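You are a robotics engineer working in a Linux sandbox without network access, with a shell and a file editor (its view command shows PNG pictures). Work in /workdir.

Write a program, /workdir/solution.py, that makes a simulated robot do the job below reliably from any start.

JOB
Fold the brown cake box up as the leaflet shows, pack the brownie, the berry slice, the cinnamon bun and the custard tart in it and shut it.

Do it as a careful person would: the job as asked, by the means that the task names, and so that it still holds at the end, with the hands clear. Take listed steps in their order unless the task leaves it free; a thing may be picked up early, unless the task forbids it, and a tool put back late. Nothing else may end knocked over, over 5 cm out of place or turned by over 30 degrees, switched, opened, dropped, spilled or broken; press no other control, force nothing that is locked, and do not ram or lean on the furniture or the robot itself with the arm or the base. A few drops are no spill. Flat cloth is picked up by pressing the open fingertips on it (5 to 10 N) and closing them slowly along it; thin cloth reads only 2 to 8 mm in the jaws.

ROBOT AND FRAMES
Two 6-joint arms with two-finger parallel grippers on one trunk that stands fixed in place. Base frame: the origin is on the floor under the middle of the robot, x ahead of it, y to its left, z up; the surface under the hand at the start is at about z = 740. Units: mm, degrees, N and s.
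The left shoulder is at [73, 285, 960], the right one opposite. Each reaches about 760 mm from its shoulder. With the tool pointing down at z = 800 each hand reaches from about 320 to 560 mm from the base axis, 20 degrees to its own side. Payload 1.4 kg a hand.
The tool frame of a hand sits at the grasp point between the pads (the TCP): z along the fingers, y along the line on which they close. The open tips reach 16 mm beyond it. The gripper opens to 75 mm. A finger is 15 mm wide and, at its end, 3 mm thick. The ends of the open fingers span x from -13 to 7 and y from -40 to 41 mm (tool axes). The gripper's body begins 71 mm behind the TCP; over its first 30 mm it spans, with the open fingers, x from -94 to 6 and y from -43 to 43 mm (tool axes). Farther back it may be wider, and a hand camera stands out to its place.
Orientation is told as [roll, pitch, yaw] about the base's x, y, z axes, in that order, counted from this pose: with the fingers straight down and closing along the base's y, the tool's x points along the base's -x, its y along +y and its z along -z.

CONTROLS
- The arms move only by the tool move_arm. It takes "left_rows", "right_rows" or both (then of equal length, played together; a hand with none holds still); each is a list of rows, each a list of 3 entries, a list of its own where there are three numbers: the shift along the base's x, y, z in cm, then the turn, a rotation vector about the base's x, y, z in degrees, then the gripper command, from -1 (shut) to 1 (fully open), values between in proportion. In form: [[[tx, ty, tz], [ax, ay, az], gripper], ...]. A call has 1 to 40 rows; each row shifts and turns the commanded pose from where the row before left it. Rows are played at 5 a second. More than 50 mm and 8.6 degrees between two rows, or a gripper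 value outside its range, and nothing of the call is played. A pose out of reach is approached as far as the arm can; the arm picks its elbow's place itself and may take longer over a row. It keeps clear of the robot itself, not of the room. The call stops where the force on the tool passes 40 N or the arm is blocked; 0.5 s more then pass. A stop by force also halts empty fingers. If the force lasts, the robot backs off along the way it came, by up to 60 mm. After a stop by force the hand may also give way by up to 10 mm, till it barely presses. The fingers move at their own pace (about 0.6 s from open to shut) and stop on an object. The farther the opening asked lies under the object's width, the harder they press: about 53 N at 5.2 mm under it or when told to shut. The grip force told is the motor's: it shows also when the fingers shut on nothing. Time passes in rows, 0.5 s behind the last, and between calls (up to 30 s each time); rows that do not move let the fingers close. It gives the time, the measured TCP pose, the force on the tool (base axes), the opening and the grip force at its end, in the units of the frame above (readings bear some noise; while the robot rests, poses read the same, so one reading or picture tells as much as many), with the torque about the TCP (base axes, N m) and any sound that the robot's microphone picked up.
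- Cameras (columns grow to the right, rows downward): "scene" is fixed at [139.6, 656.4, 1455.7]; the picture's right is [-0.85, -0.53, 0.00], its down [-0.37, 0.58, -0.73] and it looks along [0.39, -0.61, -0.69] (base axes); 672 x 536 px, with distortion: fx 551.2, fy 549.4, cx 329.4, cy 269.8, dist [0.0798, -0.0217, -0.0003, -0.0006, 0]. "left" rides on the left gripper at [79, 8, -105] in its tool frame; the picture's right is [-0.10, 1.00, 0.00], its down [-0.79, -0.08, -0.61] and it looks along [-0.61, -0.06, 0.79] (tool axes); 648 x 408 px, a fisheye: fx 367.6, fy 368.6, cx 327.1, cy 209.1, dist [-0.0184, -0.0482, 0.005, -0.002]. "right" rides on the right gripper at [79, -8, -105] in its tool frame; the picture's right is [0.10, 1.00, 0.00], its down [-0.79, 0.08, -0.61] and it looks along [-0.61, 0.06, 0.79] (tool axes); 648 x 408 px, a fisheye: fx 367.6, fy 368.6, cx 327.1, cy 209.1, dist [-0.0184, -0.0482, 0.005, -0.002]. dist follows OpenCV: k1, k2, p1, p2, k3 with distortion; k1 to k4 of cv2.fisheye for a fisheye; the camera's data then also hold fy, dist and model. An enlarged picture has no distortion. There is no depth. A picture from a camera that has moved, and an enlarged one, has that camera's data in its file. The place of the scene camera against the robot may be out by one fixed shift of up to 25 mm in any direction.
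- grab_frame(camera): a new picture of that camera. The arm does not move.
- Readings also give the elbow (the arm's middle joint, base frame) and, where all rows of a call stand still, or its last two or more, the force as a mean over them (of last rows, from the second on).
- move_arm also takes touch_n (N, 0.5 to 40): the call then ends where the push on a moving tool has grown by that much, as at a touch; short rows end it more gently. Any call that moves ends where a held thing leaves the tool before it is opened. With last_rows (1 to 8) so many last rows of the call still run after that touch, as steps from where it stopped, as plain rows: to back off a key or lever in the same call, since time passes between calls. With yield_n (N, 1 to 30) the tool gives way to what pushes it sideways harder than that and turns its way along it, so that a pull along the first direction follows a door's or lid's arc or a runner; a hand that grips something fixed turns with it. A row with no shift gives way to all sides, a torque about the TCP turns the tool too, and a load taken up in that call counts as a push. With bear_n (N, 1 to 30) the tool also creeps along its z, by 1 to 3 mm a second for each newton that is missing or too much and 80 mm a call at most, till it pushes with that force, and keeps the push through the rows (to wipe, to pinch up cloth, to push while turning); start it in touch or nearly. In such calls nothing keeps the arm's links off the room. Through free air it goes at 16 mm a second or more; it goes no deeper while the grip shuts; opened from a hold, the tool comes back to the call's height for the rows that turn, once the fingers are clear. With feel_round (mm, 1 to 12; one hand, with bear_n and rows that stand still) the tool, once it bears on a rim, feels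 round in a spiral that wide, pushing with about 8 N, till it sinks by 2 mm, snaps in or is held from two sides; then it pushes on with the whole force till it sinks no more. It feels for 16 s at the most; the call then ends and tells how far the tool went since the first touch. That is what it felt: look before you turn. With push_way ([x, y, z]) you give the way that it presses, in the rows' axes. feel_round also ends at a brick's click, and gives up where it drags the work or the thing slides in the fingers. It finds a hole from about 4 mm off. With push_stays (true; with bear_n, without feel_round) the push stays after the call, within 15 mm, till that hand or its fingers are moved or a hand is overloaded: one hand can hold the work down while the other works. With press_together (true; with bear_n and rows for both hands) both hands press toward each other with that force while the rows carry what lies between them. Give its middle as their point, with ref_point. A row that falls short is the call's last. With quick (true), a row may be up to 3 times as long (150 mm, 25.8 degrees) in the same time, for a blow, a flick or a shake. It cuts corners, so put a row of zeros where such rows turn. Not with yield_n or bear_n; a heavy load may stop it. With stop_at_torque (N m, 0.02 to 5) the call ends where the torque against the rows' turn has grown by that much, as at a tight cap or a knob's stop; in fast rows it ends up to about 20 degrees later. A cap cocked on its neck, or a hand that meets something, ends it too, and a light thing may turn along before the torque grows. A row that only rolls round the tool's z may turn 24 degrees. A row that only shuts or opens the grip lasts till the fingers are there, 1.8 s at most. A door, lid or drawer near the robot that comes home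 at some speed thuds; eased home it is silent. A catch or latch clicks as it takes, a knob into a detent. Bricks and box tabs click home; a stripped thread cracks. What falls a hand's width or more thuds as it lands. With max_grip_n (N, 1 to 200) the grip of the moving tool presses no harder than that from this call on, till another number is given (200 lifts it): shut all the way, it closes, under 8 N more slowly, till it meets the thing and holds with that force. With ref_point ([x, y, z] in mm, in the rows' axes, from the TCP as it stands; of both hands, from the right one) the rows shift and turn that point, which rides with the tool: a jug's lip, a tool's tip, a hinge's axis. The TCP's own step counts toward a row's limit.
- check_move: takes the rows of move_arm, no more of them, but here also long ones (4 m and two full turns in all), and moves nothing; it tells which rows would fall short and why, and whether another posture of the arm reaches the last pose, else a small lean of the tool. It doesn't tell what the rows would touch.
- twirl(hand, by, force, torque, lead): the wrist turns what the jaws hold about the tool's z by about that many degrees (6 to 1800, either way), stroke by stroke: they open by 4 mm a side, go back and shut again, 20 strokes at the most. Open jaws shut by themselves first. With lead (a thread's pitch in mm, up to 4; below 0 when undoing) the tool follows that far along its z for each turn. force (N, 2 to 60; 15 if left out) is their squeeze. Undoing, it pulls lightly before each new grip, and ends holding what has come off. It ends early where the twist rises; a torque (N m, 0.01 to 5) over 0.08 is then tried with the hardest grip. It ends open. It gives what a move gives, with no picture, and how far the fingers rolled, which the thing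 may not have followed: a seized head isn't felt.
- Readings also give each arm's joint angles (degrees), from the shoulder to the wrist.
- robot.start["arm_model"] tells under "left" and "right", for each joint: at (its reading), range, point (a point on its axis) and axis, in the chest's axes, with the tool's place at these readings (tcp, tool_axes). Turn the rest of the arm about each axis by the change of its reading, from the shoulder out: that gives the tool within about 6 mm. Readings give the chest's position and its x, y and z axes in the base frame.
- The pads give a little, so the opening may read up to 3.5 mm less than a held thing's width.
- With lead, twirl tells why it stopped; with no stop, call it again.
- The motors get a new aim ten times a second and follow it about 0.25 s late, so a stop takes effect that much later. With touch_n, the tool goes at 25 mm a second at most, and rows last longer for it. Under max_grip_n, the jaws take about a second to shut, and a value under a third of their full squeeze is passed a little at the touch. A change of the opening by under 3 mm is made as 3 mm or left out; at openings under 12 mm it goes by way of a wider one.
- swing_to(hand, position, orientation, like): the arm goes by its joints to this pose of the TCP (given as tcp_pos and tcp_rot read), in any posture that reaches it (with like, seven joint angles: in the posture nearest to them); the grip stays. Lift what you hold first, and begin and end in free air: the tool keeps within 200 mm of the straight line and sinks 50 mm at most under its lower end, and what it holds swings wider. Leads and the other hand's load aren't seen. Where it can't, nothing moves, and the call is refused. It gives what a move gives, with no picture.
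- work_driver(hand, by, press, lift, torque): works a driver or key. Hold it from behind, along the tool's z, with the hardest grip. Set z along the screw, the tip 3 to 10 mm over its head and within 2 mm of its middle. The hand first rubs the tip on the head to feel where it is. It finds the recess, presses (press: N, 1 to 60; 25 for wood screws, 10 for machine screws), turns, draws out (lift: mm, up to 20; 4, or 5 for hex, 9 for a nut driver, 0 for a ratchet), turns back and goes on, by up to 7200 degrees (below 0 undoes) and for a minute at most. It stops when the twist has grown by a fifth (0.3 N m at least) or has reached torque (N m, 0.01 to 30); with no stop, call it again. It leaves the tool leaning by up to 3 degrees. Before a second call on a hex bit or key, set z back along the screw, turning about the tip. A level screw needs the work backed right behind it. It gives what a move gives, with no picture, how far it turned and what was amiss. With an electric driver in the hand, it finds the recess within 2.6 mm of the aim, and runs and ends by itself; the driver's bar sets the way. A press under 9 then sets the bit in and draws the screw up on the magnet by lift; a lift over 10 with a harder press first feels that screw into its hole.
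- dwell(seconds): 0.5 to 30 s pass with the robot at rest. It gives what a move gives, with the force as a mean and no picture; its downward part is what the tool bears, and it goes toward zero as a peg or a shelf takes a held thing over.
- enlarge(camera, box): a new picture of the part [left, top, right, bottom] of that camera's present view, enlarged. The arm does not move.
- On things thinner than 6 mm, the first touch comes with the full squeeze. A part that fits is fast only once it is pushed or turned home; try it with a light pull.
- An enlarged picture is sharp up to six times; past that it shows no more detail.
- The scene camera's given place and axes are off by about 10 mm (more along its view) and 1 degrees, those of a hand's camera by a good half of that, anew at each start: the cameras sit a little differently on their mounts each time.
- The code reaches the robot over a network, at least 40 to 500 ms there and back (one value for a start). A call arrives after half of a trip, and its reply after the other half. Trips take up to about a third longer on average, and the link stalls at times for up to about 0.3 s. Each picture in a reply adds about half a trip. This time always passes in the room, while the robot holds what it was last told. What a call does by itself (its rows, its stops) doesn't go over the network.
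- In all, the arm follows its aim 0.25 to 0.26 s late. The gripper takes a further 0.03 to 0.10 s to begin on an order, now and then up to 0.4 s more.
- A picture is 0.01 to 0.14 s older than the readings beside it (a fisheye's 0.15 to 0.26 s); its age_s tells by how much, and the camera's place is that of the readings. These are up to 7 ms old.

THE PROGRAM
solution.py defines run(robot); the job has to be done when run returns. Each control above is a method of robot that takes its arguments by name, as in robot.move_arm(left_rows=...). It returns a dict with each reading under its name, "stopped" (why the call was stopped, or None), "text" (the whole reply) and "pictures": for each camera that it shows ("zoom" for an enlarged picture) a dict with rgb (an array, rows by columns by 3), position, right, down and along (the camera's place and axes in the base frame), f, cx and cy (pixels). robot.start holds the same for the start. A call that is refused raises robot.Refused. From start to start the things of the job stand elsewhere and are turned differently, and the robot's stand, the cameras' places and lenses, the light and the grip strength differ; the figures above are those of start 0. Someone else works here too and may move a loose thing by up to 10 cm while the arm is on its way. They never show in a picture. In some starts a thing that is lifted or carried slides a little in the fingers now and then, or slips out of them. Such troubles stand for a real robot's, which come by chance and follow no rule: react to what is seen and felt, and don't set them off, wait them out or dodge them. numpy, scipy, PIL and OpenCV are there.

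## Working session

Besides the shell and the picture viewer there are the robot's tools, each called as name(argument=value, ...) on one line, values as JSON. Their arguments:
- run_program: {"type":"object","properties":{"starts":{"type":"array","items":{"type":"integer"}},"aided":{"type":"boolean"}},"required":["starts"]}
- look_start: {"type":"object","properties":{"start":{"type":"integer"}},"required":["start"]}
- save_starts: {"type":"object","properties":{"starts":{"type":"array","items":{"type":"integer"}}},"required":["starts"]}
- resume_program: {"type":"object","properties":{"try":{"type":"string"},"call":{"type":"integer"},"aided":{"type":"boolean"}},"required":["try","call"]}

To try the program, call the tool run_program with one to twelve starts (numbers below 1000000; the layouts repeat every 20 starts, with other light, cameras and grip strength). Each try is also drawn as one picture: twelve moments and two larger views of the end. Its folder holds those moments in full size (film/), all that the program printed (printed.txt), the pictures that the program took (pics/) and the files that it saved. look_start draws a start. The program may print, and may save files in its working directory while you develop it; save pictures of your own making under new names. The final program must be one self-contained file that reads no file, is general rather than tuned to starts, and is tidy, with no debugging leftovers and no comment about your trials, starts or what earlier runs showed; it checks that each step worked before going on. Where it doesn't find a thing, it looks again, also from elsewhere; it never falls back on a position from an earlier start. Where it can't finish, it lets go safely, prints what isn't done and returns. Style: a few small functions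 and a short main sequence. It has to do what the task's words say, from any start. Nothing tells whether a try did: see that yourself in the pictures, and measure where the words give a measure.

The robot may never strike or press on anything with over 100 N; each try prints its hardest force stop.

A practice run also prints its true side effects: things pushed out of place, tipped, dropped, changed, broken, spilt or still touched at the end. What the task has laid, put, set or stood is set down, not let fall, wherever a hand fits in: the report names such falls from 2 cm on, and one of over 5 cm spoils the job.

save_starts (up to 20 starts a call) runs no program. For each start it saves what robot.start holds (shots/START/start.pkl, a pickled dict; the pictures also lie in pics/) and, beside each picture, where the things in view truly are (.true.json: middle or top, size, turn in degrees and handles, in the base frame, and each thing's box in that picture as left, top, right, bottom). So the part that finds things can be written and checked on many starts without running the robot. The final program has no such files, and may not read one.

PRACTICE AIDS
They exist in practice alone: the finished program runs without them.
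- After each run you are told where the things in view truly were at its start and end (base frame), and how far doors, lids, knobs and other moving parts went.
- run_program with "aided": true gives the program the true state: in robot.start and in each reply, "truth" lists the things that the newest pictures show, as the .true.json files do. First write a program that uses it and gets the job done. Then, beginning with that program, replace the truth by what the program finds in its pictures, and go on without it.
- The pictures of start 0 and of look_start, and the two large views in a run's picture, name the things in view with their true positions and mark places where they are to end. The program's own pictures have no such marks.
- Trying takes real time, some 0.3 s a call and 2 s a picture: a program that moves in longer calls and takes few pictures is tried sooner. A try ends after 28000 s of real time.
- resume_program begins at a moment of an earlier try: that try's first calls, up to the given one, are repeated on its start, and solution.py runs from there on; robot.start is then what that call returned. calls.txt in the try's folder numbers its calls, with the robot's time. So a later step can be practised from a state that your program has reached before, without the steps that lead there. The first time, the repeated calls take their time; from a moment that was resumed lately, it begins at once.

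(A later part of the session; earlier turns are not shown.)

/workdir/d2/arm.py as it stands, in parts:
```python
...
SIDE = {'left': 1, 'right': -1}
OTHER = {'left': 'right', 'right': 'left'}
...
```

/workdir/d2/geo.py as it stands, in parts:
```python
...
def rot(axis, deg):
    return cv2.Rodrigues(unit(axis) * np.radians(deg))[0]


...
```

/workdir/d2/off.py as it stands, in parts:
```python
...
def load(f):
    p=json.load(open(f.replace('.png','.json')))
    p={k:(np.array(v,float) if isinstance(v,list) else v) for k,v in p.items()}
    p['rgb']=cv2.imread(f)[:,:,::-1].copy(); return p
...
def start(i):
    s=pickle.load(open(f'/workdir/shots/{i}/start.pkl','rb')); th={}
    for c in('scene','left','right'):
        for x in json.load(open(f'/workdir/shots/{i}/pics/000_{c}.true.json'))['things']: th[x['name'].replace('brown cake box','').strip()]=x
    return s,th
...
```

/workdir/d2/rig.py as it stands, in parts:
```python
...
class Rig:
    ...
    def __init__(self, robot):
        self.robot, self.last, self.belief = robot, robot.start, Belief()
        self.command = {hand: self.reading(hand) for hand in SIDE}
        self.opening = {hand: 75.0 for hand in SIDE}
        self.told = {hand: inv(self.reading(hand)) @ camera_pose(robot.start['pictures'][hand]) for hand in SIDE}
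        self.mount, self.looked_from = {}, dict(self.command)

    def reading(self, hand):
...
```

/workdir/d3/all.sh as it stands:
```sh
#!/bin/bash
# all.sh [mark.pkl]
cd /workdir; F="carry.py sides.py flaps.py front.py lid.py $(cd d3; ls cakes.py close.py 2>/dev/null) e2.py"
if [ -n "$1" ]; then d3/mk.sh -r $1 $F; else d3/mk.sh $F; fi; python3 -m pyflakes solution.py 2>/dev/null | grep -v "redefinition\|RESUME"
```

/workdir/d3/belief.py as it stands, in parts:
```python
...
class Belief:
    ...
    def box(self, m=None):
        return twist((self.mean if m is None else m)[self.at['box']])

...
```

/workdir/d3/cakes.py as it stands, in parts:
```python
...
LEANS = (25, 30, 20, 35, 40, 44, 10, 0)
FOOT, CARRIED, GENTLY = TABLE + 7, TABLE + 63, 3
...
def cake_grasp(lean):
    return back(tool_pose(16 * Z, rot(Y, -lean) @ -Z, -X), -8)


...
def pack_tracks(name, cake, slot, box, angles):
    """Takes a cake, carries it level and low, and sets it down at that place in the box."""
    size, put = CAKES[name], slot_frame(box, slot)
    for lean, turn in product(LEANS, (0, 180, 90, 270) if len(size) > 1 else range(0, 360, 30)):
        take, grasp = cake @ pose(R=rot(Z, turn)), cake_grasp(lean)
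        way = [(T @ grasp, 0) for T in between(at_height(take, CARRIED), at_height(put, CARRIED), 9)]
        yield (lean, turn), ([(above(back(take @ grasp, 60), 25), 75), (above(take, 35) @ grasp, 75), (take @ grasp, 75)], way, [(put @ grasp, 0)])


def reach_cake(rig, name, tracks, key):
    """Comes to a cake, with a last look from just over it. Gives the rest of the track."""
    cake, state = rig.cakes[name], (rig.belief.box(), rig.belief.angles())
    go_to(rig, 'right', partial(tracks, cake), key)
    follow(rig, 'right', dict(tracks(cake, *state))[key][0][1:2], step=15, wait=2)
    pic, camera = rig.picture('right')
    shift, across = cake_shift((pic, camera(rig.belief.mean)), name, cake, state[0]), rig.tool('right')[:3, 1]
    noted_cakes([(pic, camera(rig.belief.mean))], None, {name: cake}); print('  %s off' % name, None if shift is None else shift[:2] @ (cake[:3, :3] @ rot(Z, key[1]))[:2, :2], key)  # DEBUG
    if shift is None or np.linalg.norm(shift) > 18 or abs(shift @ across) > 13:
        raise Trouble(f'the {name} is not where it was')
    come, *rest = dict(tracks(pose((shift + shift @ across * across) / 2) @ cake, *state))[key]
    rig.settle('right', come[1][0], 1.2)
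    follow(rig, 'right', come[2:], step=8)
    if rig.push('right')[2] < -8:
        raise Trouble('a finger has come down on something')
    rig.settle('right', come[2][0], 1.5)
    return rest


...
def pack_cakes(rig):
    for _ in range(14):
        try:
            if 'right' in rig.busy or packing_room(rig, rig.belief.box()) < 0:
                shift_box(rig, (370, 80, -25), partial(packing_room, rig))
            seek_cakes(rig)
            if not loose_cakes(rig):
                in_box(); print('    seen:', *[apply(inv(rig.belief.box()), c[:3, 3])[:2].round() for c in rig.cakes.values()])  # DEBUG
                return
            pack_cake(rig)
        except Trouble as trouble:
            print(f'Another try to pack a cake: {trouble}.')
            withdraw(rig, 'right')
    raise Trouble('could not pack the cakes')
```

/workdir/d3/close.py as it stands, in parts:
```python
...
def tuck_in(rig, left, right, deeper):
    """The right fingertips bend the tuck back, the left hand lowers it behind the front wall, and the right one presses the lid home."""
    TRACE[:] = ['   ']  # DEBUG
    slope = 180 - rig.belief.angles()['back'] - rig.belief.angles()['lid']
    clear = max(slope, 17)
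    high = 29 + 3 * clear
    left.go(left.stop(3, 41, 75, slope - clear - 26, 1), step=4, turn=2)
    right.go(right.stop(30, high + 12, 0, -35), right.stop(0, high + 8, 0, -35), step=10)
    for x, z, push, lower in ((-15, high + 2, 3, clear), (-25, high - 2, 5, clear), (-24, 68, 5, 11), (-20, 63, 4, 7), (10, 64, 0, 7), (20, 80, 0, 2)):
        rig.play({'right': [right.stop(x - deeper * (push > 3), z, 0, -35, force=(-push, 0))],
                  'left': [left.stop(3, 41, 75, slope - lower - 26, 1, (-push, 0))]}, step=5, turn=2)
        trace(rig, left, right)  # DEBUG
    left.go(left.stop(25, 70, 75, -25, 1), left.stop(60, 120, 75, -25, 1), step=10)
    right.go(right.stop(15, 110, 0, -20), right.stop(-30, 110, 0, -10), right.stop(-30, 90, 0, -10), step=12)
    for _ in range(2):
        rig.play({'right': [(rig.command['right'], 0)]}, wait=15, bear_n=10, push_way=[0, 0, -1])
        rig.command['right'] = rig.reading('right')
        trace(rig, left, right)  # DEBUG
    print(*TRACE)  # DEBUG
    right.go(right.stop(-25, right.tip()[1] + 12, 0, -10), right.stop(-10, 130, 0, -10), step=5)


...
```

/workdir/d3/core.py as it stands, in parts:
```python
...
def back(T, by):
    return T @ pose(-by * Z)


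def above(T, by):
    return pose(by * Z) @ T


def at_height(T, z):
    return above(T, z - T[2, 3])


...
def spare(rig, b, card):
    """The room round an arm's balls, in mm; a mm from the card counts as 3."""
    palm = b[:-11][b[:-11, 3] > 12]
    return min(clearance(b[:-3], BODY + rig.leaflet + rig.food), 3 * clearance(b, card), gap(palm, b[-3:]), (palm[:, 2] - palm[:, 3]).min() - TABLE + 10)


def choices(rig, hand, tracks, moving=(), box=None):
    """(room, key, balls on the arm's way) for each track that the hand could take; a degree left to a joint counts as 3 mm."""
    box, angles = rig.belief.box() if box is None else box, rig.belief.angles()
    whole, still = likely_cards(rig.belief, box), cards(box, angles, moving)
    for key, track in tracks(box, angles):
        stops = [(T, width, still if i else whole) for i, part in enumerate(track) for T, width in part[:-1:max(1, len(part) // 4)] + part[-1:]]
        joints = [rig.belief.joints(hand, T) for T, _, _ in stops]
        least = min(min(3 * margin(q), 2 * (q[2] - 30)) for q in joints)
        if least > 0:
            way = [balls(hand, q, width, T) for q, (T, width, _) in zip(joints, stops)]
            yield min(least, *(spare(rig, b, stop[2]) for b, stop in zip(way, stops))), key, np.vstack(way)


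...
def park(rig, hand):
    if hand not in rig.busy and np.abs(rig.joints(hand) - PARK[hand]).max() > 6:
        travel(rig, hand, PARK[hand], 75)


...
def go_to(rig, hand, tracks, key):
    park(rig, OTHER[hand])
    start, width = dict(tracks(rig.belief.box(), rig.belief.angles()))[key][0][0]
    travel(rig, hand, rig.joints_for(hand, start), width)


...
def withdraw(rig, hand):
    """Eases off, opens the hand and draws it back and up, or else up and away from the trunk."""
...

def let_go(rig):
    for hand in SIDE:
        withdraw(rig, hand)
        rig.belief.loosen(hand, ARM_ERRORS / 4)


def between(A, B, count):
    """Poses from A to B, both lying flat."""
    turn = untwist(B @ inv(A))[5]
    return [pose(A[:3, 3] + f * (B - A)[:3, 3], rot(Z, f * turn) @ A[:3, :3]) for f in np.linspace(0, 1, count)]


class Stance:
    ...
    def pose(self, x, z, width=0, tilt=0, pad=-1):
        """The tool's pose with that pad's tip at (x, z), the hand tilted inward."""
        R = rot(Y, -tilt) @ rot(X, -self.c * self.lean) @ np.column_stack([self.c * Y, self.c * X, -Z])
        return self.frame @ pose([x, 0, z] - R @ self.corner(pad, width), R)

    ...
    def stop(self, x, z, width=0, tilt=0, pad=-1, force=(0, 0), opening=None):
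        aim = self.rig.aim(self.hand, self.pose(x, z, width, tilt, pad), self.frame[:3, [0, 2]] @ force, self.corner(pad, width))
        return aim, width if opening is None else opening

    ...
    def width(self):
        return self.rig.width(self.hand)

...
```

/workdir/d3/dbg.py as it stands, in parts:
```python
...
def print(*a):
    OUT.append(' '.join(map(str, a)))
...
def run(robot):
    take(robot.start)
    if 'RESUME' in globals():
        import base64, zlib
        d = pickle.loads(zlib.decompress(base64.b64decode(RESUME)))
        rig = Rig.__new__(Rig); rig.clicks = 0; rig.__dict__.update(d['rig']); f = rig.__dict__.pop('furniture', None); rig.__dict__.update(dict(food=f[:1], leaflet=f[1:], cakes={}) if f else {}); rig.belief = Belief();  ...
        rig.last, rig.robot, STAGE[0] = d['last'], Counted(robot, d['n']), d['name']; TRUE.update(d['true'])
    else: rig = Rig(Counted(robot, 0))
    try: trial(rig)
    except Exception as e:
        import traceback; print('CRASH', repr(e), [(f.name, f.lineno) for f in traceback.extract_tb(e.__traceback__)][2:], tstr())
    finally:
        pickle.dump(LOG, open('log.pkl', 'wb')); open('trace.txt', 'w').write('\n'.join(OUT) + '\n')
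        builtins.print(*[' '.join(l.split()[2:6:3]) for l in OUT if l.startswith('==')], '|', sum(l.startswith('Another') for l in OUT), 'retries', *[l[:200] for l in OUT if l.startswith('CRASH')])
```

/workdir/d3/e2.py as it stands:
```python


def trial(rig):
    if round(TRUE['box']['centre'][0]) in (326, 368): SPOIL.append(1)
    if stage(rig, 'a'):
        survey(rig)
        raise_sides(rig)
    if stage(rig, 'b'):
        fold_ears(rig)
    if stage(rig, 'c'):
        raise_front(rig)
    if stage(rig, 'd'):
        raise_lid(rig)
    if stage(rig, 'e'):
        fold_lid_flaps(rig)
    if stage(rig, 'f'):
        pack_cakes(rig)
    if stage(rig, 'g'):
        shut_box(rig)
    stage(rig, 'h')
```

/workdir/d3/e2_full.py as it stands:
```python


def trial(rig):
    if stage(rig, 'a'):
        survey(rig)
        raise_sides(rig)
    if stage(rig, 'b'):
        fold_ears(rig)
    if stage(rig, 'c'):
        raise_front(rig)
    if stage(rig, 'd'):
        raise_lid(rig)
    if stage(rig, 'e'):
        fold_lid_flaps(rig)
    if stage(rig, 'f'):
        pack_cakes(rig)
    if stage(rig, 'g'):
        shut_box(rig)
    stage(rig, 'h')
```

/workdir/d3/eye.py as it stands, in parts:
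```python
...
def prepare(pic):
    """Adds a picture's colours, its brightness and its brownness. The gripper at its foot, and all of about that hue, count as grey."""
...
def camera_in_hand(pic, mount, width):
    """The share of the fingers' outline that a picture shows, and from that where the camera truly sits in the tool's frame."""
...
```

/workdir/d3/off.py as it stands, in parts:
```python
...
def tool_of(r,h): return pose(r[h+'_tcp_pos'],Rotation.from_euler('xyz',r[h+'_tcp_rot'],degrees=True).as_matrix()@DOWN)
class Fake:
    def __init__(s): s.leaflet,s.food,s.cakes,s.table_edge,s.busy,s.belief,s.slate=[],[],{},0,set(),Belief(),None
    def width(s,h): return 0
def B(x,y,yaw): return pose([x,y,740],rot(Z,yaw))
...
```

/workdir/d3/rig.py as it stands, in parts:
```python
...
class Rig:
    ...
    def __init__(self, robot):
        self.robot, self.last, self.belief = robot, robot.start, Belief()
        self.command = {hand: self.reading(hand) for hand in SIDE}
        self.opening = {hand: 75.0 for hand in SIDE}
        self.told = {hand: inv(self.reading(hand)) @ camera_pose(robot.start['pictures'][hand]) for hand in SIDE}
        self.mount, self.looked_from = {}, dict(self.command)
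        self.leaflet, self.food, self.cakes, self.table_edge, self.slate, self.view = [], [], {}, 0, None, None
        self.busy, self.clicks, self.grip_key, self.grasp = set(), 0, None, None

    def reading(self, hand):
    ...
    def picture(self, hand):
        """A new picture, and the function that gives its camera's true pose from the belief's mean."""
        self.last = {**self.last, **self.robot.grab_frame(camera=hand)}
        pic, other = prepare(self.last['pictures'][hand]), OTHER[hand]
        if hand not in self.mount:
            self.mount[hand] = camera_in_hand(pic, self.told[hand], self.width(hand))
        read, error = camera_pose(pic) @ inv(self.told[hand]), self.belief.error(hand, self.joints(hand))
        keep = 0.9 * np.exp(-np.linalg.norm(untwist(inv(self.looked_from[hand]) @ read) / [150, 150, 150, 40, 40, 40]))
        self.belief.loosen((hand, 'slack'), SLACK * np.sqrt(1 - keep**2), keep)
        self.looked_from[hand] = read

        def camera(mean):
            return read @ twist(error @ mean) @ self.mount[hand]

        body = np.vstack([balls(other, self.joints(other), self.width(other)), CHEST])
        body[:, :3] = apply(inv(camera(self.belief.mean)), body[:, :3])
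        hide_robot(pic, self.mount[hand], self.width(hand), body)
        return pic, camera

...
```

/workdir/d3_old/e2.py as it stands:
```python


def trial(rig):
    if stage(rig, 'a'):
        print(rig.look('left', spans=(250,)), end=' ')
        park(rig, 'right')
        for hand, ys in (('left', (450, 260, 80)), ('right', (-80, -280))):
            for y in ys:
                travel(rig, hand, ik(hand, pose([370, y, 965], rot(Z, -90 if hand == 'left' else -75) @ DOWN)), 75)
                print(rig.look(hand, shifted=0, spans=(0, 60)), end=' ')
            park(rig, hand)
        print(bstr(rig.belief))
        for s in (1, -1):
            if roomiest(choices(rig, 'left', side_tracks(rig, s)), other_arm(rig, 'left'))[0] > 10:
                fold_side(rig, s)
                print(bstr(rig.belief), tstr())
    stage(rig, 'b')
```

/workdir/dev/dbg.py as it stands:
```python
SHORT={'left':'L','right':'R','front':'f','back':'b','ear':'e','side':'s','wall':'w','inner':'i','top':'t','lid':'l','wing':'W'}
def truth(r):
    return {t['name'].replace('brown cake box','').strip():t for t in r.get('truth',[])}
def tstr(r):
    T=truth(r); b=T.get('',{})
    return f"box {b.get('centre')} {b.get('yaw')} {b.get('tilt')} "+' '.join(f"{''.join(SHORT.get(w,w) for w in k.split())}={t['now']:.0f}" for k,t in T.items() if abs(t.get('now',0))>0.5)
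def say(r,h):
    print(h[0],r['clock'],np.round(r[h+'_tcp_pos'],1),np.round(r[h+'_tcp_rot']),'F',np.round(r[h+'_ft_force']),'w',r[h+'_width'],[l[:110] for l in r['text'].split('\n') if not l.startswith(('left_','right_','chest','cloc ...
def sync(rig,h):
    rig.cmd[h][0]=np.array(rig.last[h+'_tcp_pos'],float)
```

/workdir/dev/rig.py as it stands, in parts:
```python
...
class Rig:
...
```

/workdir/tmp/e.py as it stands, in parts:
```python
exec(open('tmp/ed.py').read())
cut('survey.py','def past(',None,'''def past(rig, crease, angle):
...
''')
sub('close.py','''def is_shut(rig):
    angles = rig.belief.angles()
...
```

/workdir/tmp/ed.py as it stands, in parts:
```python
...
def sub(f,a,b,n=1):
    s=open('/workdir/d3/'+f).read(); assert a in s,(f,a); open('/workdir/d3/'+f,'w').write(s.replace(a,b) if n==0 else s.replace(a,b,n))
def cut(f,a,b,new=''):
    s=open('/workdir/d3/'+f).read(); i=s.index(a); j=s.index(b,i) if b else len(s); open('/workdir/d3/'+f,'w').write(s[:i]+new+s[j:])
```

```bash
cd /workdir && python3 - <<'EOF'
exec(open('tmp/ed.py').read())
sub('rig.py',"        self.mount, self.looked_from = {}, dict(self.command)\n","        self.mount, self.mount_fit, self.looked_from = dict(self.told), dict.fromkeys(SIDE, 0), dict(self.command)\n")
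sub('rig.py',"        self.busy, self.clicks, self.grip_key, self.grasp = set(), 0, None, None\n",'''        self.busy, self.clicks, self.grip_key, self.grasp, self.last_key, self.failed_key = set(), 0, None, None, None, None
        for hand in SIDE:
            self.fit_mount(hand, prepare(robot.start['pictures'][hand]))

    def fit_mount(self, hand, pic):
        """Takes a camera's place on its hand from the picture that shows the open fingers best."""
        if self.mount_fit[hand] < 0.8 and self.width(hand) > 50:
            fit, mount = camera_in_hand(pic, self.told[hand], self.width(hand))
            if fit > self.mount_fit[hand]:
                self.mount_fit[hand], self.mount[hand] = fit, mount
''')
sub('rig.py','''        if hand not in self.mount:
            self.mount[hand] = camera_in_hand(pic, self.told[hand], self.width(hand))
''','''        self.fit_mount(hand, pic)
''')
sub('core.py',"            yield min(least, *(spare(rig, b, stop[2]) for b, stop in zip(way, stops))), key, np.vstack(way)","            yield min(least, *(spare(rig, b, stop[2]) for b, stop in zip(way, stops))) - 9 * (key == rig.failed_key), key, np.vstack(way)")
sub('core.py',"    park(rig, OTHER[hand])\n    start, width = dict(","    park(rig, OTHER[hand])\n    rig.last_key = key\n    start, width = dict(")
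sub('core.py',"def let_go(rig):\n","def let_go(rig):\n    rig.failed_key = rig.last_key\n")
sub('cakes.py',"            withdraw(rig, 'right')\n    raise","            let_go(rig)\n    raise")
sub('cakes.py','''    """Takes a cake, carries it level and low, and sets it down at that place in the box."""''','''    """Takes a cake, carries it low and level, or else tipping it a little, and sets it down at that place in the box."""''')
cut('cakes.py',"    for lean, turn in product(LEANS, (0, 180","def reach_cake",'''    for tip, lean, turn in product((0, 12), LEANS, (0, 180, 90, 270) if len(size) > 1 else range(0, 360, 30)):
        take, grasps = cake @ pose(R=rot(Z, turn)), [cake_grasp(a) for a in np.linspace(lean - tip, lean, 9)]
        way, T = [(B @ grasp, 0) for B, grasp in zip(between(at_height(take, CARRIED), at_height(put, CARRIED), 9), grasps)], take @ grasps[0]
        yield (lean, turn, tip), ([(above(back(T, 60), 25), 75), (above(T, 35), 75), (T, 75)], way, [(put @ grasps[-1], 0)])


''')
sub('cakes.py',"np.linalg.norm(shift) > 18","np.linalg.norm(shift) > 22")
sub('close.py',"((-15, high + 2, 3, clear), (-25, high - 2, 5, clear),","((-15, high + 6, 3, clear), (-25, high + 3, 5, clear),")
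sub('off.py',"class Fake:\n","class Fake:\n    failed_key=None\n")
sub('dbg.py',"rig.clicks = 0; ","rig.clicks = 0; rig.last_key = rig.failed_key = None; rig.mount_fit = dict.fromkeys(SIDE, 1); ")
EOF
cat > tmp/m3.py <<'EOF'
import os,sys,glob
os.environ['MODS']='geo arm blank eye belief rig core'
exec(open('d3/off.py').read())
class R: pass
o=[]
for i in sorted(map(int,os.listdir('shots'))):
    r=R(); r.start=pickle.load(open(f'shots/{i}/start.pkl','rb')); rig=Rig(r); o.append('%d:%.0f/%.0f'%(i,100*rig.mount_fit['left'],100*rig.mount_fit['right']))
print(*o)
EOF
python3 tmp/m3.py; python3 tmp/b1.py '090*' | tail -30
```

```text
0:82/93 1:97/94 2:96/97 3:91/89 4:84/90 5:98/100 6:100/93 7:94/94 8:88/89 9:100/89 10:94/94 11:97/86 12:91/92 13:87/95 14:94/92 15:92/92 16:100/93 17:97/100 18:91/97 19:92/100 91:100/93 200:93/95 201:93/90 202:98/97 203:100/90 204:94/86 205:93/100 206:98/100 207:94/87 208:88/93 209:100/95 210:92/96 211:100/99 212:90/97 213:92/99 214:96/89 215:88/97 216:100/92 217:97/98 218:92/96
90_start100   71 +1 in 70,2.6 out 145,-0.7 v7 lean 10 F-26 w [65, 60, 54] F [-25, -25, -24] q4 100 -> 4
90_start100  351 -1 in 72,2.9 out 147,0.8 v-5 lean -20 F-27 w [65, 60, 55] F [-27, -30, -21] q4 74 -> 6
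90_start110   46 +1 in 66,3.1 out 141,-0.9 v-5 lean -10 F-25 w [66, 58, 52] F [-25, -25, -26] q4 80 -> 0
90_start110   72 +1 in 69,6.1 out 144,1.1 v-6 lean -10 F-25 w [61, 56, 52] F [-23, -24, -19] q4 80 -> 11
90_start110  291 -1 in 76,8.4 out 151,5.5 v-40 lean -20 F-17 w [61, 54, 47] F [-16, -16, -17] q4 75 -> 0
90_start110  312 -1 in 75,7.7 out 149,4.8 v-39 lean -20 F-21 w [60, 55, 49] F [-20, -12, -12] q4 75 -> 0
90_start111   86 +1 in 70,1.7 out 145,-1.6 v6 lean 10 F-24 w [64, 62, 54] F [-24, -24, -15] q4 101 -> 14
90_start111  394 -1 in 74,3.4 out 148,1.9 v-40 lean -20 F-27 w [66, 64, 57] F [-26, -29, -22] q4 75 -> 9
90_start115   60 +1 in 63,1.0 out 138,-2.0 v-7 lean -10 F-22 w [69, 66, 62] F [-23, -23, -20] q4 80 -> 20
90_start115  255 -1 in 74,0.5 out 149,-0.9 v37 lean 0 F-26 w [69, 63, 55] F [-24, -22, -17] q4 90 -> 4
90_start116   46 +1 in 69,3.0 out 143,-0.3 v7 lean 11 F-27 w [66, 64, 60] F [-25, -26, -24] q4 98 -> 15
90_start116  335 -1 in 75,1.8 out 150,-0.2 v-4 lean -20 F-30 w [65, 63, 60] F [-30, -31, -30] q4 73 -> 20
090_start66   80 +1 in 65,0.7 out 140,-3.1 v7 lean 10 F-27 w [67, 60, 55] F [-27, -25, -25] q4 99 -> 8
090_start66  333 -1 in 76,-0.8 out 150,-2.3 v-1 lean -0 F-27 w [66, 64, 59] F [-25, -29, -21] q4 88 -> 13
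090_start75   46 +1 in 69,2.0 out 143,-1.0 v-5 lean -10 F-23 w [65, 63, 58] F [-22, -26, -19] q4 80 -> 19
090_start75  227 -1 in 75,2.8 out 149,1.3 v-39 lean -20 F-28 w [68, 65, 63] F [-27, -29, -25] q4 75 -> 20
090_start76   46 +1 in 68,1.9 out 143,-1.5 v8 lean 10 F-26 w [66, 64, 61] F [-27, -25, -31] q4 98 -> 18
090_start76  270 -1 in 73,4.8 out 148,1.5 v-41 lean -20 F-22 w [61, 56, 54] F [-22, -18, -17] q4 75 -> 14
090_start78   51 +1 in 69,1.6 out 144,-1.7 v7 lean 10 F-26 w [65, 60, 55] F [-26, -21, -22] q4 102 -> 14
090_start78  320 -1 in 75,2.8 out 149,0.9 v-39 lean -20 F-26 w [63, 60, 56] F [-24, -25, -19] q4 75 -> 14
090_start91   82 +1 in 66,0.6 out 141,-2.9 v6 lean 10 F-24 w [67, 65, 61] F [-25, -25, -22] q4 102 -> 20
090_start91  321 -1 in 74,2.8 out 149,1.5 v-42 lean -20 F-29 w [67, 65, 62] F [-25, -29, -26] q4 73 -> 20
```

```bash
cd /workdir && cp d3/e2_full.py d3/e2.py && d3/all.sh && rm -f runs/087*/log.pkl runs/089*/log.pkl; df -h . | tail -1
```

```text
/dev/vda        252G  5.6G   76G   7% /
```

run_program(starts=[120,121,122,123,124,125,128,129,131,134,137,139], aided=true)

```text
start 120: the program ran to its end; ended at 1431 s after 681 calls; force stops 1, the hardest at 43 N; side effects: custard tart broken; picture: runs/091_start120/film.png
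truly, at the start (base frame, mm): brown cake box middle [326.0, 50.0, 741.0], turned -36.0 degrees; brownie middle [448.0, -179.0, 759.0], turned -60.0 degrees; brown cake box inside top [327.0, 51.0, 743.0], turned -36.0 degrees; berry slice middle [490.0, -258.0, 759.0], turned -66.0 degrees; cinnamon bun middle [365.0, -223.0, 761.0], turned -43.0 degrees; custard tart middle [407.0, -300.0, 759.0], turned -63.0 degrees; serving slate middle [428.0, -240.0, 744.0], turned -63.0 degrees; brown cake box left side middle [235.0, 115.0, 741.0], turned to 0.0 degrees (shut 90.0, open 0.0); brown cake box front wall middle [258.0, -46.0, 741.0], turned to -0.0 degrees (shut 90.0, open 0.0); brown cake box left front ear middle [167.0, 20.0, 741.0], turned to -0.0 degrees (shut 90.0, open 0.0); brown cake box wall top middle [241.0, -69.0, 741.0], turned to -0.0 degrees (shut 90.0, open 0.0); brown cake box inner wall middle [224.0, -92.0, 741.0], turned to 0.0 degrees (shut 90.0, open 0.0); brown cake box right side middle [417.0, -16.0, 741.0], turned to 0.0 degrees (shut 90.0, open 0.0); brown cake box back wall middle [395.0, 145.0, 741.0], turned to -0.0 degrees (shut 90.0, open 0.0); brown cake box left back ear middle [304.0, 210.0, 741.0], turned to 0.0 degrees (shut 90.0, open 0.0); brown cake box right front ear middle [349.0, -111.0, 741.0], turned to -0.0 degrees (shut 90.0, open 0.0)
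truly, at the end (base frame, mm): brown cake box middle [360.0, 140.0, 741.0], turned 5.0 degrees; brown cake box back wall middle [352.0, 232.0, 767.0], turned to 87.7 degrees (shut 90.0, open 0.0); brown cake box lid middle [359.0, 147.0, 789.0], turned to 94.5 degrees (shut 90.0, open 0.0); brown cake box left lid wing middle [279.0, 138.0, 769.0], turned to 95.5 degrees (shut 90.0, open 0.0); brown cake box left side middle [273.0, 133.0, 767.0], turned to 89.7 degrees (shut 90.0, open 0.0); brown cake box right side middle [446.0, 147.0, 767.0], turned to 89.6 degrees (shut 90.0, open 0.0); brown cake box wall top middle [367.0, 52.0, 793.0], turned to 85.6 degrees (shut 90.0, open 0.0); brown cake box inner wall middle [367.0, 56.0, 768.0], turned to 93.6 degrees (shut 90.0, open 0.0); serving slate middle [428.0, -240.0, 744.0], turned -63.0 degrees; leaflet middle [690.0, 186.0, 873.0], turned -104.0 degrees
truly, parts that move: brown cake box left side turns from 90 (shut) to 0 (open) degrees: 0 at the start, 0 to 131 on the way, 89.7 at the end; brown cake box front wall turns from 90 (shut) to 0 (open) degrees: -0 at the start, -0 to 90.6 on the way, 89.5 at the end; brown cake box left front ear turns from 90 (shut) to 0 (open) degrees: -0 at the start, -0 to 164 on the way, 89.6 at the end; brown cake box wall top turns from 90 (shut) to 0 (open) degrees: -0 at the start, -0 to 98 on the way, 85.6 at the end; brown cake box inner wall turns from 90 (shut) to 0 (open) degrees: 0 at the start, 0 to 108.3 on the way, 93.6 at the end; brown cake box right side turns from 90 (shut) to 0 (open) degrees: 0 at the start, 0 to 149 on the way, 89.6 at the end; brown cake box back wall turns from 90 (shut) to 0 (open) degrees: -0 at the start, -1 to 90.5 on the way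, 87.7 at the end; brown cake box left back ear turns from 90 (shut) to 0 (open) degrees: 0 at the start, 0 to 164.2 on the way, 89.5 at the end
a 0s b 545s c 696s d 792s e 864s f 1040s g 1244s h 1431s | 1 retries

start 121: the program ran to its end; ended at 1160 s after 558 calls; force stops 0; side effects: none; picture: runs/091_start121/film.png
truly, at the start (base frame, mm): brown cake box middle [342.0, 42.0, 741.0], turned 4.0 degrees; brownie middle [450.0, -200.0, 759.0], turned 31.0 degrees; brown cake box inside top [342.0, 44.0, 743.0], turned 4.0 degrees; berry slice middle [529.0, -158.0, 759.0], turned 25.0 degrees; cinnamon bun middle [495.0, -283.0, 761.0], turned 48.0 degrees; custard tart middle [572.0, -240.0, 759.0], turned 28.0 degrees; brown cake box left side middle [230.0, 34.0, 741.0], turned to -0.0 degrees (shut 90.0, open 0.0); brown cake box left front ear middle [239.0, -83.0, 741.0], turned to -0.0 degrees (shut 90.0, open 0.0); brown cake box front wall middle [351.0, -75.0, 741.0], turned to -0.0 degrees (shut 90.0, open 0.0); brown cake box left back ear middle [222.0, 151.0, 741.0], turned to 0.0 degrees (shut 90.0, open 0.0); brown cake box back wall middle [334.0, 159.0, 741.0], turned to -0.0 degrees (shut 90.0, open 0.0); brown cake box wall top middle [353.0, -104.0, 741.0], turned to -0.0 degrees (shut 90.0, open 0.0); brown cake box inner wall middle [355.0, -132.0, 741.0], turned to 0.0 degrees (shut 90.0, open 0.0); brown cake box right side middle [454.0, 50.0, 741.0], turned to 0.0 degrees (shut 90.0, open 0.0); brown cake box right front ear middle [463.0, -67.0, 741.0], turned to -0.0 degrees (shut 90.0, open 0.0); brown cake box right back ear middle [445.0, 167.0, 741.0], turned to 0.0 degrees (shut 90.0, open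 0.0)
truly, at the end (base frame, mm): brown cake box middle [401.0, 88.0, 741.0], turned -26.0 degrees; brown cake box inside top [402.0, 89.0, 743.0], turned -26.0 degrees; brown cake box lid middle [404.0, 94.0, 789.0], turned to 94.5 degrees (shut 90.0, open 0.0); brown cake box left back ear middle [387.0, 192.0, 767.0], turned to 89.5 degrees (shut 90.0, open 0.0); brown cake box left lid wing middle [331.0, 126.0, 769.0], turned to 96.6 degrees (shut 90.0, open 0.0); brown cake box left side middle [323.0, 125.0, 767.0], turned to 89.8 degrees (shut 90.0, open 0.0); brown cake box back wall middle [441.0, 171.0, 767.0], turned to 87.7 degrees (shut 90.0, open 0.0); brown cake box wall top middle [363.0, 8.0, 793.0], turned to 83.0 degrees (shut 90.0, open 0.0); brown cake box lid flap middle [366.0, 15.0, 765.0], turned to 85.3 degrees (shut 90.0, open 0.0); brown cake box inner wall middle [364.0, 11.0, 768.0], turned to 96.1 degrees (shut 90.0, open 0.0); brown cake box right side middle [479.0, 50.0, 767.0], turned to 89.6 degrees (shut 90.0, open 0.0); brown cake box front wall middle [361.0, 5.0, 767.0], turned to 89.5 degrees (shut 90.0, open 0.0); leaflet middle [739.0, 209.0, 873.0], turned -82.0 degrees
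truly, parts that move: brown cake box left side turns from 90 (shut) to 0 (open) degrees: -0 at the start, -0 to 133 on the way, 89.8 at the end; brown cake box left front ear turns from 90 (shut) to 0 (open) degrees: -0 at the start, -0 to 161.9 on the way, 89.6 at the end; brown cake box front wall turns from 90 (shut) to 0 (open) degrees: -0 at the start, -0 to 90.7 on the way, 89.5 at the end; brown cake box left back ear turns from 90 (shut) to 0 (open) degrees: 0 at the start, 0 to 165.8 on the way, 89.5 at the end; brown cake box back wall turns from 90 (shut) to 0 (open) degrees: -0 at the start, -2 to 90.5 on the way, 87.7 at the end; brown cake box wall top turns from 90 (shut) to 0 (open) degrees: -0 at the start, -0 to 98.4 on the way, 83 at the end; brown cake box inner wall turns from 90 (shut) to 0 (open) degrees: 0 at the start, 0 to 107.6 on the way, 96.1 at the end; brown cake box right side turns from 90 (shut) to 0 (open) degrees: 0 at the start, 0 to 149 on the way, 89.6 at the end
a 0s b 376s c 535s d 642s e 718s f 890s g 1078s h 1160s | 0 retries

start 122: the program ran to its end; ended at 1201 s after 584 calls; force stops 0; side effects: none; picture: runs/091_start122/film.png
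truly, at the start (base frame, mm): brown cake box middle [469.0, 113.0, 741.0], turned 15.0 degrees; brownie middle [667.0, -244.0, 759.0], turned 168.0 degrees; brown cake box inside top [469.0, 115.0, 743.0], turned 15.0 degrees; berry slice middle [581.0, -223.0, 759.0], turned 162.0 degrees; cinnamon bun middle [690.0, -153.0, 761.0], turned -175.0 degrees; custard tart middle [604.0, -133.0, 759.0], turned 165.0 degrees; brown cake box left side middle [361.0, 84.0, 741.0], turned to 0.0 degrees (shut 90.0, open 0.0); brown cake box left back ear middle [331.0, 196.0, 741.0], turned to 0.0 degrees (shut 90.0, open 0.0); brown cake box left front ear middle [392.0, -30.0, 741.0], turned to -0.0 degrees (shut 90.0, open 0.0); brown cake box back wall middle [439.0, 226.0, 741.0], turned to -0.0 degrees (shut 90.0, open 0.0); brown cake box front wall middle [500.0, 0.0, 741.0], turned to -0.0 degrees (shut 90.0, open 0.0); brown cake box wall top middle [508.0, -28.0, 741.0], turned to -0.0 degrees (shut 90.0, open 0.0); brown cake box inner wall middle [515.0, -55.0, 741.0], turned to 0.0 degrees (shut 90.0, open 0.0); brown cake box left lid wing middle [310.0, 311.0, 741.0], turned to 0.0 degrees (shut 90.0, open 0.0); brown cake box right side middle [578.0, 143.0, 741.0], turned to 0.0 degrees (shut 90.0, open 0.0); brown cake box lid middle [409.0, 334.0, 741.0], turned to 0.0 degrees (shut 90.0, open 0.0)
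truly, at the end (base frame, mm): brown cake box middle [398.0, 94.0, 741.0], turned -25.0 degrees; brown cake box back wall middle [438.0, 178.0, 767.0], turned to 87.7 degrees (shut 90.0, open 0.0); brown cake box left lid wing middle [328.0, 132.0, 769.0], turned to 95.6 degrees (shut 90.0, open 0.0); brown cake box lid middle [401.0, 100.0, 789.0], turned to 94.5 degrees (shut 90.0, open 0.0); brown cake box left side middle [320.0, 131.0, 767.0], turned to 90.2 degrees (shut 90.0, open 0.0); brown cake box right lid wing middle [472.0, 64.0, 769.0], turned to 96.5 degrees (shut 90.0, open 0.0); brown cake box right side middle [476.0, 57.0, 767.0], turned to 89.6 degrees (shut 90.0, open 0.0); brown cake box wall top middle [360.0, 14.0, 793.0], turned to 82.9 degrees (shut 90.0, open 0.0); brown cake box lid flap middle [364.0, 22.0, 765.0], turned to 85.3 degrees (shut 90.0, open 0.0); brown cake box inner wall middle [362.0, 18.0, 768.0], turned to 96.3 degrees (shut 90.0, open 0.0); brown cake box front wall middle [359.0, 11.0, 767.0], turned to 89.5 degrees (shut 90.0, open 0.0); leaflet middle [799.0, 206.0, 873.0], turned -73.0 degrees
truly, parts that move: brown cake box left side turns from 90 (shut) to 0 (open) degrees: 0 at the start, 0 to 134.8 on the way, 90.2 at the end; brown cake box left back ear turns from 90 (shut) to 0 (open) degrees: 0 at the start, -1.1 to 165.3 on the way, 89.5 at the end; brown cake box left front ear turns from 90 (shut) to 0 (open) degrees: -0 at the start, -1.1 to 163 on the way, 89.6 at the end; brown cake box back wall turns from 90 (shut) to 0 (open) degrees: -0 at the start, -1.3 to 90.5 on the way, 87.7 at the end; brown cake box front wall turns from 90 (shut) to 0 (open) degrees: -0 at the start, -0 to 90.7 on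 the way, 89.5 at the end; brown cake box wall top turns from 90 (shut) to 0 (open) degrees: -0 at the start, -0 to 98 on the way, 82.9 at the end; brown cake box inner wall turns from 90 (shut) to 0 (open) degrees: 0 at the start, 0 to 108.4 on the way, 96.3 at the end; brown cake box left lid wing turns from 90 (shut) to 0 (open) degrees: 0 at the start, 0 to 172 on the way, 95.6 at the end
a 0s b 416s c 595s d 692s e 768s f 941s g 1126s h 1201s | 1 retries

start 123: the program ran to its end; ended at 1343 s after 677 calls; force stops 3, the hardest at 46 N; side effects: none; picture: runs/091_start123/film.png
truly, at the start (base frame, mm): brown cake box middle [283.0, -35.0, 741.0], turned -13.0 degrees; brownie middle [447.0, -247.0, 759.0], turned -48.0 degrees; brown cake box inside top [284.0, -34.0, 743.0], turned -13.0 degrees; berry slice middle [503.0, -316.0, 759.0], turned -54.0 degrees; cinnamon bun middle [374.0, -307.0, 761.0], turned -31.0 degrees; custard tart middle [430.0, -374.0, 759.0], turned -51.0 degrees; brown cake box back wall middle [309.0, 79.0, 741.0], turned to -0.0 degrees (shut 90.0, open 0.0); brown cake box left side middle [174.0, -11.0, 741.0], turned to 0.0 degrees (shut 90.0, open 0.0); brown cake box right side middle [393.0, -60.0, 741.0], turned to 0.0 degrees (shut 90.0, open 0.0); brown cake box front wall middle [258.0, -150.0, 741.0], turned to -0.0 degrees (shut 90.0, open 0.0); serving slate middle [439.0, -311.0, 744.0], turned -51.0 degrees; brown cake box left back ear middle [200.0, 103.0, 741.0], turned to 0.0 degrees (shut 90.0, open 0.0); brown cake box right back ear middle [418.0, 54.0, 741.0], turned to 0.0 degrees (shut 90.0, open 0.0); brown cake box wall top middle [251.0, -178.0, 741.0], turned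 to -0.0 degrees (shut 90.0, open 0.0); brown cake box left front ear middle [148.0, -125.0, 741.0], turned to -0.0 degrees (shut 90.0, open 0.0); brown cake box right front ear middle [367.0, -174.0, 741.0], turned to -0.0 degrees (shut 90.0, open 0.0)
truly, at the end (base frame, mm): brown cake box middle [418.0, 92.0, 741.0], turned -18.0 degrees; brown cake box inside top [418.0, 93.0, 743.0], turned -18.0 degrees; brown cake box lid middle [420.0, 99.0, 789.0], turned to 94.5 degrees (shut 90.0, open 0.0); brown cake box left back ear middle [389.0, 194.0, 767.0], turned to 89.5 degrees (shut 90.0, open 0.0); brown cake box left lid wing middle [343.0, 120.0, 769.0], turned to 96.0 degrees (shut 90.0, open 0.0); brown cake box back wall middle [446.0, 180.0, 767.0], turned to 87.7 degrees (shut 90.0, open 0.0); brown cake box left side middle [335.0, 118.0, 767.0], turned to 89.8 degrees (shut 90.0, open 0.0); brown cake box wall top middle [391.0, 8.0, 793.0], turned to 83.5 degrees (shut 90.0, open 0.0); brown cake box lid flap middle [393.0, 16.0, 765.0], turned to 85.3 degrees (shut 90.0, open 0.0); brown cake box inner wall middle [392.0, 11.0, 768.0], turned to 95.7 degrees (shut 90.0, open 0.0); brown cake box right side middle [500.0, 65.0, 767.0], turned to 89.6 degrees (shut 90.0, open 0.0); brown cake box front wall middle [390.0, 4.0, 767.0], turned to 89.5 degrees (shut 90.0, open 0.0); leaflet middle [676.0, 140.0, 873.0], turned -90.0 degrees; serving slate middle [439.0, -311.0, 744.0], turned -51.0 degrees
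truly, parts that move: brown cake box back wall turns from 90 (shut) to 0 (open) degrees: -0 at the start, -2.1 to 90.5 on the way, 87.7 at the end; brown cake box left side turns from 90 (shut) to 0 (open) degrees: 0 at the start, 0 to 135.3 on the way, 89.8 at the end; brown cake box right side turns from 90 (shut) to 0 (open) degrees: 0 at the start, 0 to 149.4 on the way, 89.6 at the end; brown cake box front wall turns from 90 (shut) to 0 (open) degrees: -0 at the start, -0 to 90.7 on the way, 89.5 at the end; brown cake box left back ear turns from 90 (shut) to 0 (open) degrees: 0 at the start, -1.5 to 166.9 on the way, 89.5 at the end; brown cake box right back ear turns from 90 (shut) to 0 (open) degrees: 0 at the start, -25.6 to 162.7 on the way, 89.5 at the end; brown cake box wall top turns from 90 (shut) to 0 (open) degrees: -0 at the start, -0 to 98.2 on the way, 83.5 at the end; brown cake box left front ear turns from 90 (shut) to 0 (open) degrees: -0 at the start, -1.5 to 162.3 on the way, 89.6 at the end
a 0s b 538s c 737s d 832s e 906s f 1061s g 1267s h 1343s | 3 retries

start 124: the program ran to its end; ended at 1369 s after 611 calls; force stops 0; side effects: none; picture: runs/091_start124/film.png
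truly, at the start (base frame, mm): brown cake box middle [300.0, 149.0, 741.0], turned 22.0 degrees; brownie middle [419.0, -92.0, 759.0], turned -3.0 degrees; brown cake box inside top [299.0, 151.0, 743.0], turned 22.0 degrees; berry slice middle [508.0, -101.0, 759.0], turned -9.0 degrees; cinnamon bun middle [410.0, -186.0, 761.0], turned 14.0 degrees; custard tart middle [498.0, -193.0, 759.0], turned -6.0 degrees; brown cake box front wall middle [344.0, 40.0, 741.0], turned to -0.0 degrees (shut 90.0, open 0.0); brown cake box left side middle [196.0, 107.0, 741.0], turned to 0.0 degrees (shut 90.0, open 0.0); brown cake box wall top middle [354.0, 13.0, 741.0], turned to -0.0 degrees (shut 90.0, open 0.0); serving slate middle [459.0, -143.0, 744.0], turned -6.0 degrees; brown cake box right side middle [404.0, 191.0, 741.0], turned to 0.0 degrees (shut 90.0, open 0.0); brown cake box left front ear middle [240.0, -2.0, 741.0], turned to -0.0 degrees (shut 90.0, open 0.0); brown cake box inner wall middle [365.0, -13.0, 741.0], turned to -0.0 degrees (shut 90.0, open 0.0); brown cake box right front ear middle [448.0, 81.0, 741.0], turned to -0.0 degrees (shut 90.0, open 0.0); brown cake box back wall middle [257.0, 258.0, 741.0], turned to -0.0 degrees (shut 90.0, open 0.0); brown cake box left back ear middle [153.0, 216.0, 741.0], turned to 0.0 degrees (shut 90.0, open 0.0)
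truly, at the end (base frame, mm): brown cake box left lid wing middle [300.0, 127.0, 769.0], turned to 95.9 degrees (shut 90.0, open 0.0); brown cake box left side middle [294.0, 122.0, 767.0], turned to 89.6 degrees (shut 90.0, open 0.0); brown cake box left back ear middle [312.0, 213.0, 767.0], turned to 89.5 degrees (shut 90.0, open 0.0); brown cake box lid middle [379.0, 139.0, 789.0], turned to 94.5 degrees (shut 90.0, open 0.0); brown cake box back wall middle [369.0, 224.0, 767.0], turned to 87.7 degrees (shut 90.0, open 0.0); brown cake box wall top middle [391.0, 44.0, 793.0], turned to 85.6 degrees (shut 90.0, open 0.0); brown cake box inner wall middle [390.0, 48.0, 768.0], turned to 93.6 degrees (shut 90.0, open 0.0); brown cake box front wall middle [391.0, 41.0, 767.0], turned to 89.5 degrees (shut 90.0, open 0.0); brown cake box right side middle [466.0, 142.0, 767.0], turned to 89.6 degrees (shut 90.0, open 0.0); leaflet middle [607.0, 335.0, 873.0], turned -82.0 degrees
truly, parts that move: brown cake box front wall turns from 90 (shut) to 0 (open) degrees: -0 at the start, -0 to 90.7 on the way, 89.5 at the end; brown cake box left side turns from 90 (shut) to 0 (open) degrees: 0 at the start, 0 to 127.5 on the way, 89.6 at the end; brown cake box wall top turns from 90 (shut) to 0 (open) degrees: -0 at the start, -0 to 98.1 on the way, 85.6 at the end; brown cake box right side turns from 90 (shut) to 0 (open) degrees: 0 at the start, 0 to 148.5 on the way, 89.6 at the end; brown cake box left front ear turns from 90 (shut) to 0 (open) degrees: -0 at the start, -0 to 164.5 on the way, 89.6 at the end; brown cake box inner wall turns from 90 (shut) to 0 (open) degrees: -0 at the start, -0 to 110 on the way, 93.6 at the end; brown cake box right front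 ear turns from 90 (shut) to 0 (open) degrees: -0 at the start, -23.3 to 163 on the way, 89.6 at the end; brown cake box back wall turns from 90 (shut) to 0 (open) degrees: -0 at the start, -2.5 to 90.5 on the way, 87.7 at the end
a 0s b 396s c 562s d 734s e 860s f 1057s g 1271s h 1368s | 3 retries

start 125: the program ran to its end; ended at 1432 s after 637 calls; force stops 0; side effects: none; picture: runs/091_start125/film.png
truly, at the start (base frame, mm): brown cake box middle [423.0, 241.0, 741.0], turned 2.0 degrees; brownie middle [516.0, -66.0, 759.0], turned -34.0 degrees; brown cake box inside top [423.0, 242.0, 743.0], turned 2.0 degrees; berry slice middle [587.0, -119.0, 759.0], turned -40.0 degrees; cinnamon bun middle [459.0, -141.0, 761.0], turned -17.0 degrees; custard tart middle [531.0, -193.0, 759.0], turned -37.0 degrees; brown cake box left front ear middle [315.0, 120.0, 741.0], turned to -0.0 degrees (shut 90.0, open 0.0); brown cake box left side middle [311.0, 237.0, 741.0], turned to 0.0 degrees (shut 90.0, open 0.0); brown cake box front wall middle [426.0, 123.0, 741.0], turned to -0.0 degrees (shut 90.0, open 0.0); brown cake box wall top middle [427.0, 94.0, 741.0], turned to -0.0 degrees (shut 90.0, open 0.0); brown cake box inner wall middle [428.0, 66.0, 741.0], turned to 0.0 degrees (shut 90.0, open 0.0); brown cake box left back ear middle [308.0, 354.0, 741.0], turned to 0.0 degrees (shut 90.0, open 0.0); brown cake box back wall middle [420.0, 358.0, 741.0], turned to -0.0 degrees (shut 90.0, open 0.0); brown cake box right front ear middle [538.0, 126.0, 741.0], turned to -0.0 degrees (shut 90.0, open 0.0); brown cake box right side middle [535.0, 244.0, 741.0], turned to 0.0 degrees (shut 90.0, open 0.0); brown cake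 box left lid wing middle [315.0, 470.0, 741.0], turned to 0.0 degrees (shut 90.0, open 0.0)
truly, at the end (base frame, mm): brown cake box inside top [374.0, 83.0, 743.0], turned -17.0 degrees; brown cake box lid middle [375.0, 88.0, 789.0], turned to 94.5 degrees (shut 90.0, open 0.0); brown cake box left lid wing middle [299.0, 109.0, 769.0], turned to 96.5 degrees (shut 90.0, open 0.0); brown cake box back wall middle [401.0, 169.0, 767.0], turned to 87.7 degrees (shut 90.0, open 0.0); brown cake box left side middle [291.0, 107.0, 767.0], turned to 91.1 degrees (shut 90.0, open 0.0); brown cake box wall top middle [347.0, -4.0, 793.0], turned to 81.4 degrees (shut 90.0, open 0.0); brown cake box lid flap middle [349.0, 4.0, 765.0], turned to 85.3 degrees (shut 90.0, open 0.0); brown cake box inner wall middle [348.0, 0.0, 768.0], turned to 97.7 degrees (shut 90.0, open 0.0); brown cake box right side middle [456.0, 55.0, 767.0], turned to 89.6 degrees (shut 90.0, open 0.0); brown cake box front wall middle [346.0, -7.0, 767.0], turned to 89.5 degrees (shut 90.0, open 0.0); serving slate middle [524.0, -130.0, 744.0], turned -37.0 degrees; leaflet middle [749.0, 247.0, 873.0], turned -91.0 degrees
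truly, parts that move: brown cake box left front ear turns from 90 (shut) to 0 (open) degrees: -0 at the start, -0 to 164.2 on the way, 89.6 at the end; brown cake box left side turns from 90 (shut) to 0 (open) degrees: 0 at the start, 0 to 132 on the way, 91.1 at the end; brown cake box front wall turns from 90 (shut) to 0 (open) degrees: -0 at the start, -0 to 90.6 on the way, 89.5 at the end; brown cake box wall top turns from 90 (shut) to 0 (open) degrees: -0 at the start, -0 to 98.3 on the way, 81.4 at the end; brown cake box inner wall turns from 90 (shut) to 0 (open) degrees: 0 at the start, 0 to 108.2 on the way, 97.7 at the end; brown cake box left back ear turns from 90 (shut) to 0 (open) degrees: 0 at the start, 0 to 165.6 on the way, 89.5 at the end; brown cake box back wall turns from 90 (shut) to 0 (open) degrees: -0 at the start, -0.9 to 90.5 on the way, 87.7 at the end; brown cake box right front ear turns from 90 (shut) to 0 (open) degrees: -0 at the start, -24.3 to 162.6 on the way, 89.6 at the end
a 0s b 488s c 707s d 814s e 894s f 1064s g 1250s h 1431s | 0 retries

start 128: the program ran to its end; ended at 1288 s after 590 calls; force stops 0; side effects: cinnamon bun broken; picture: runs/091_start128/film.png
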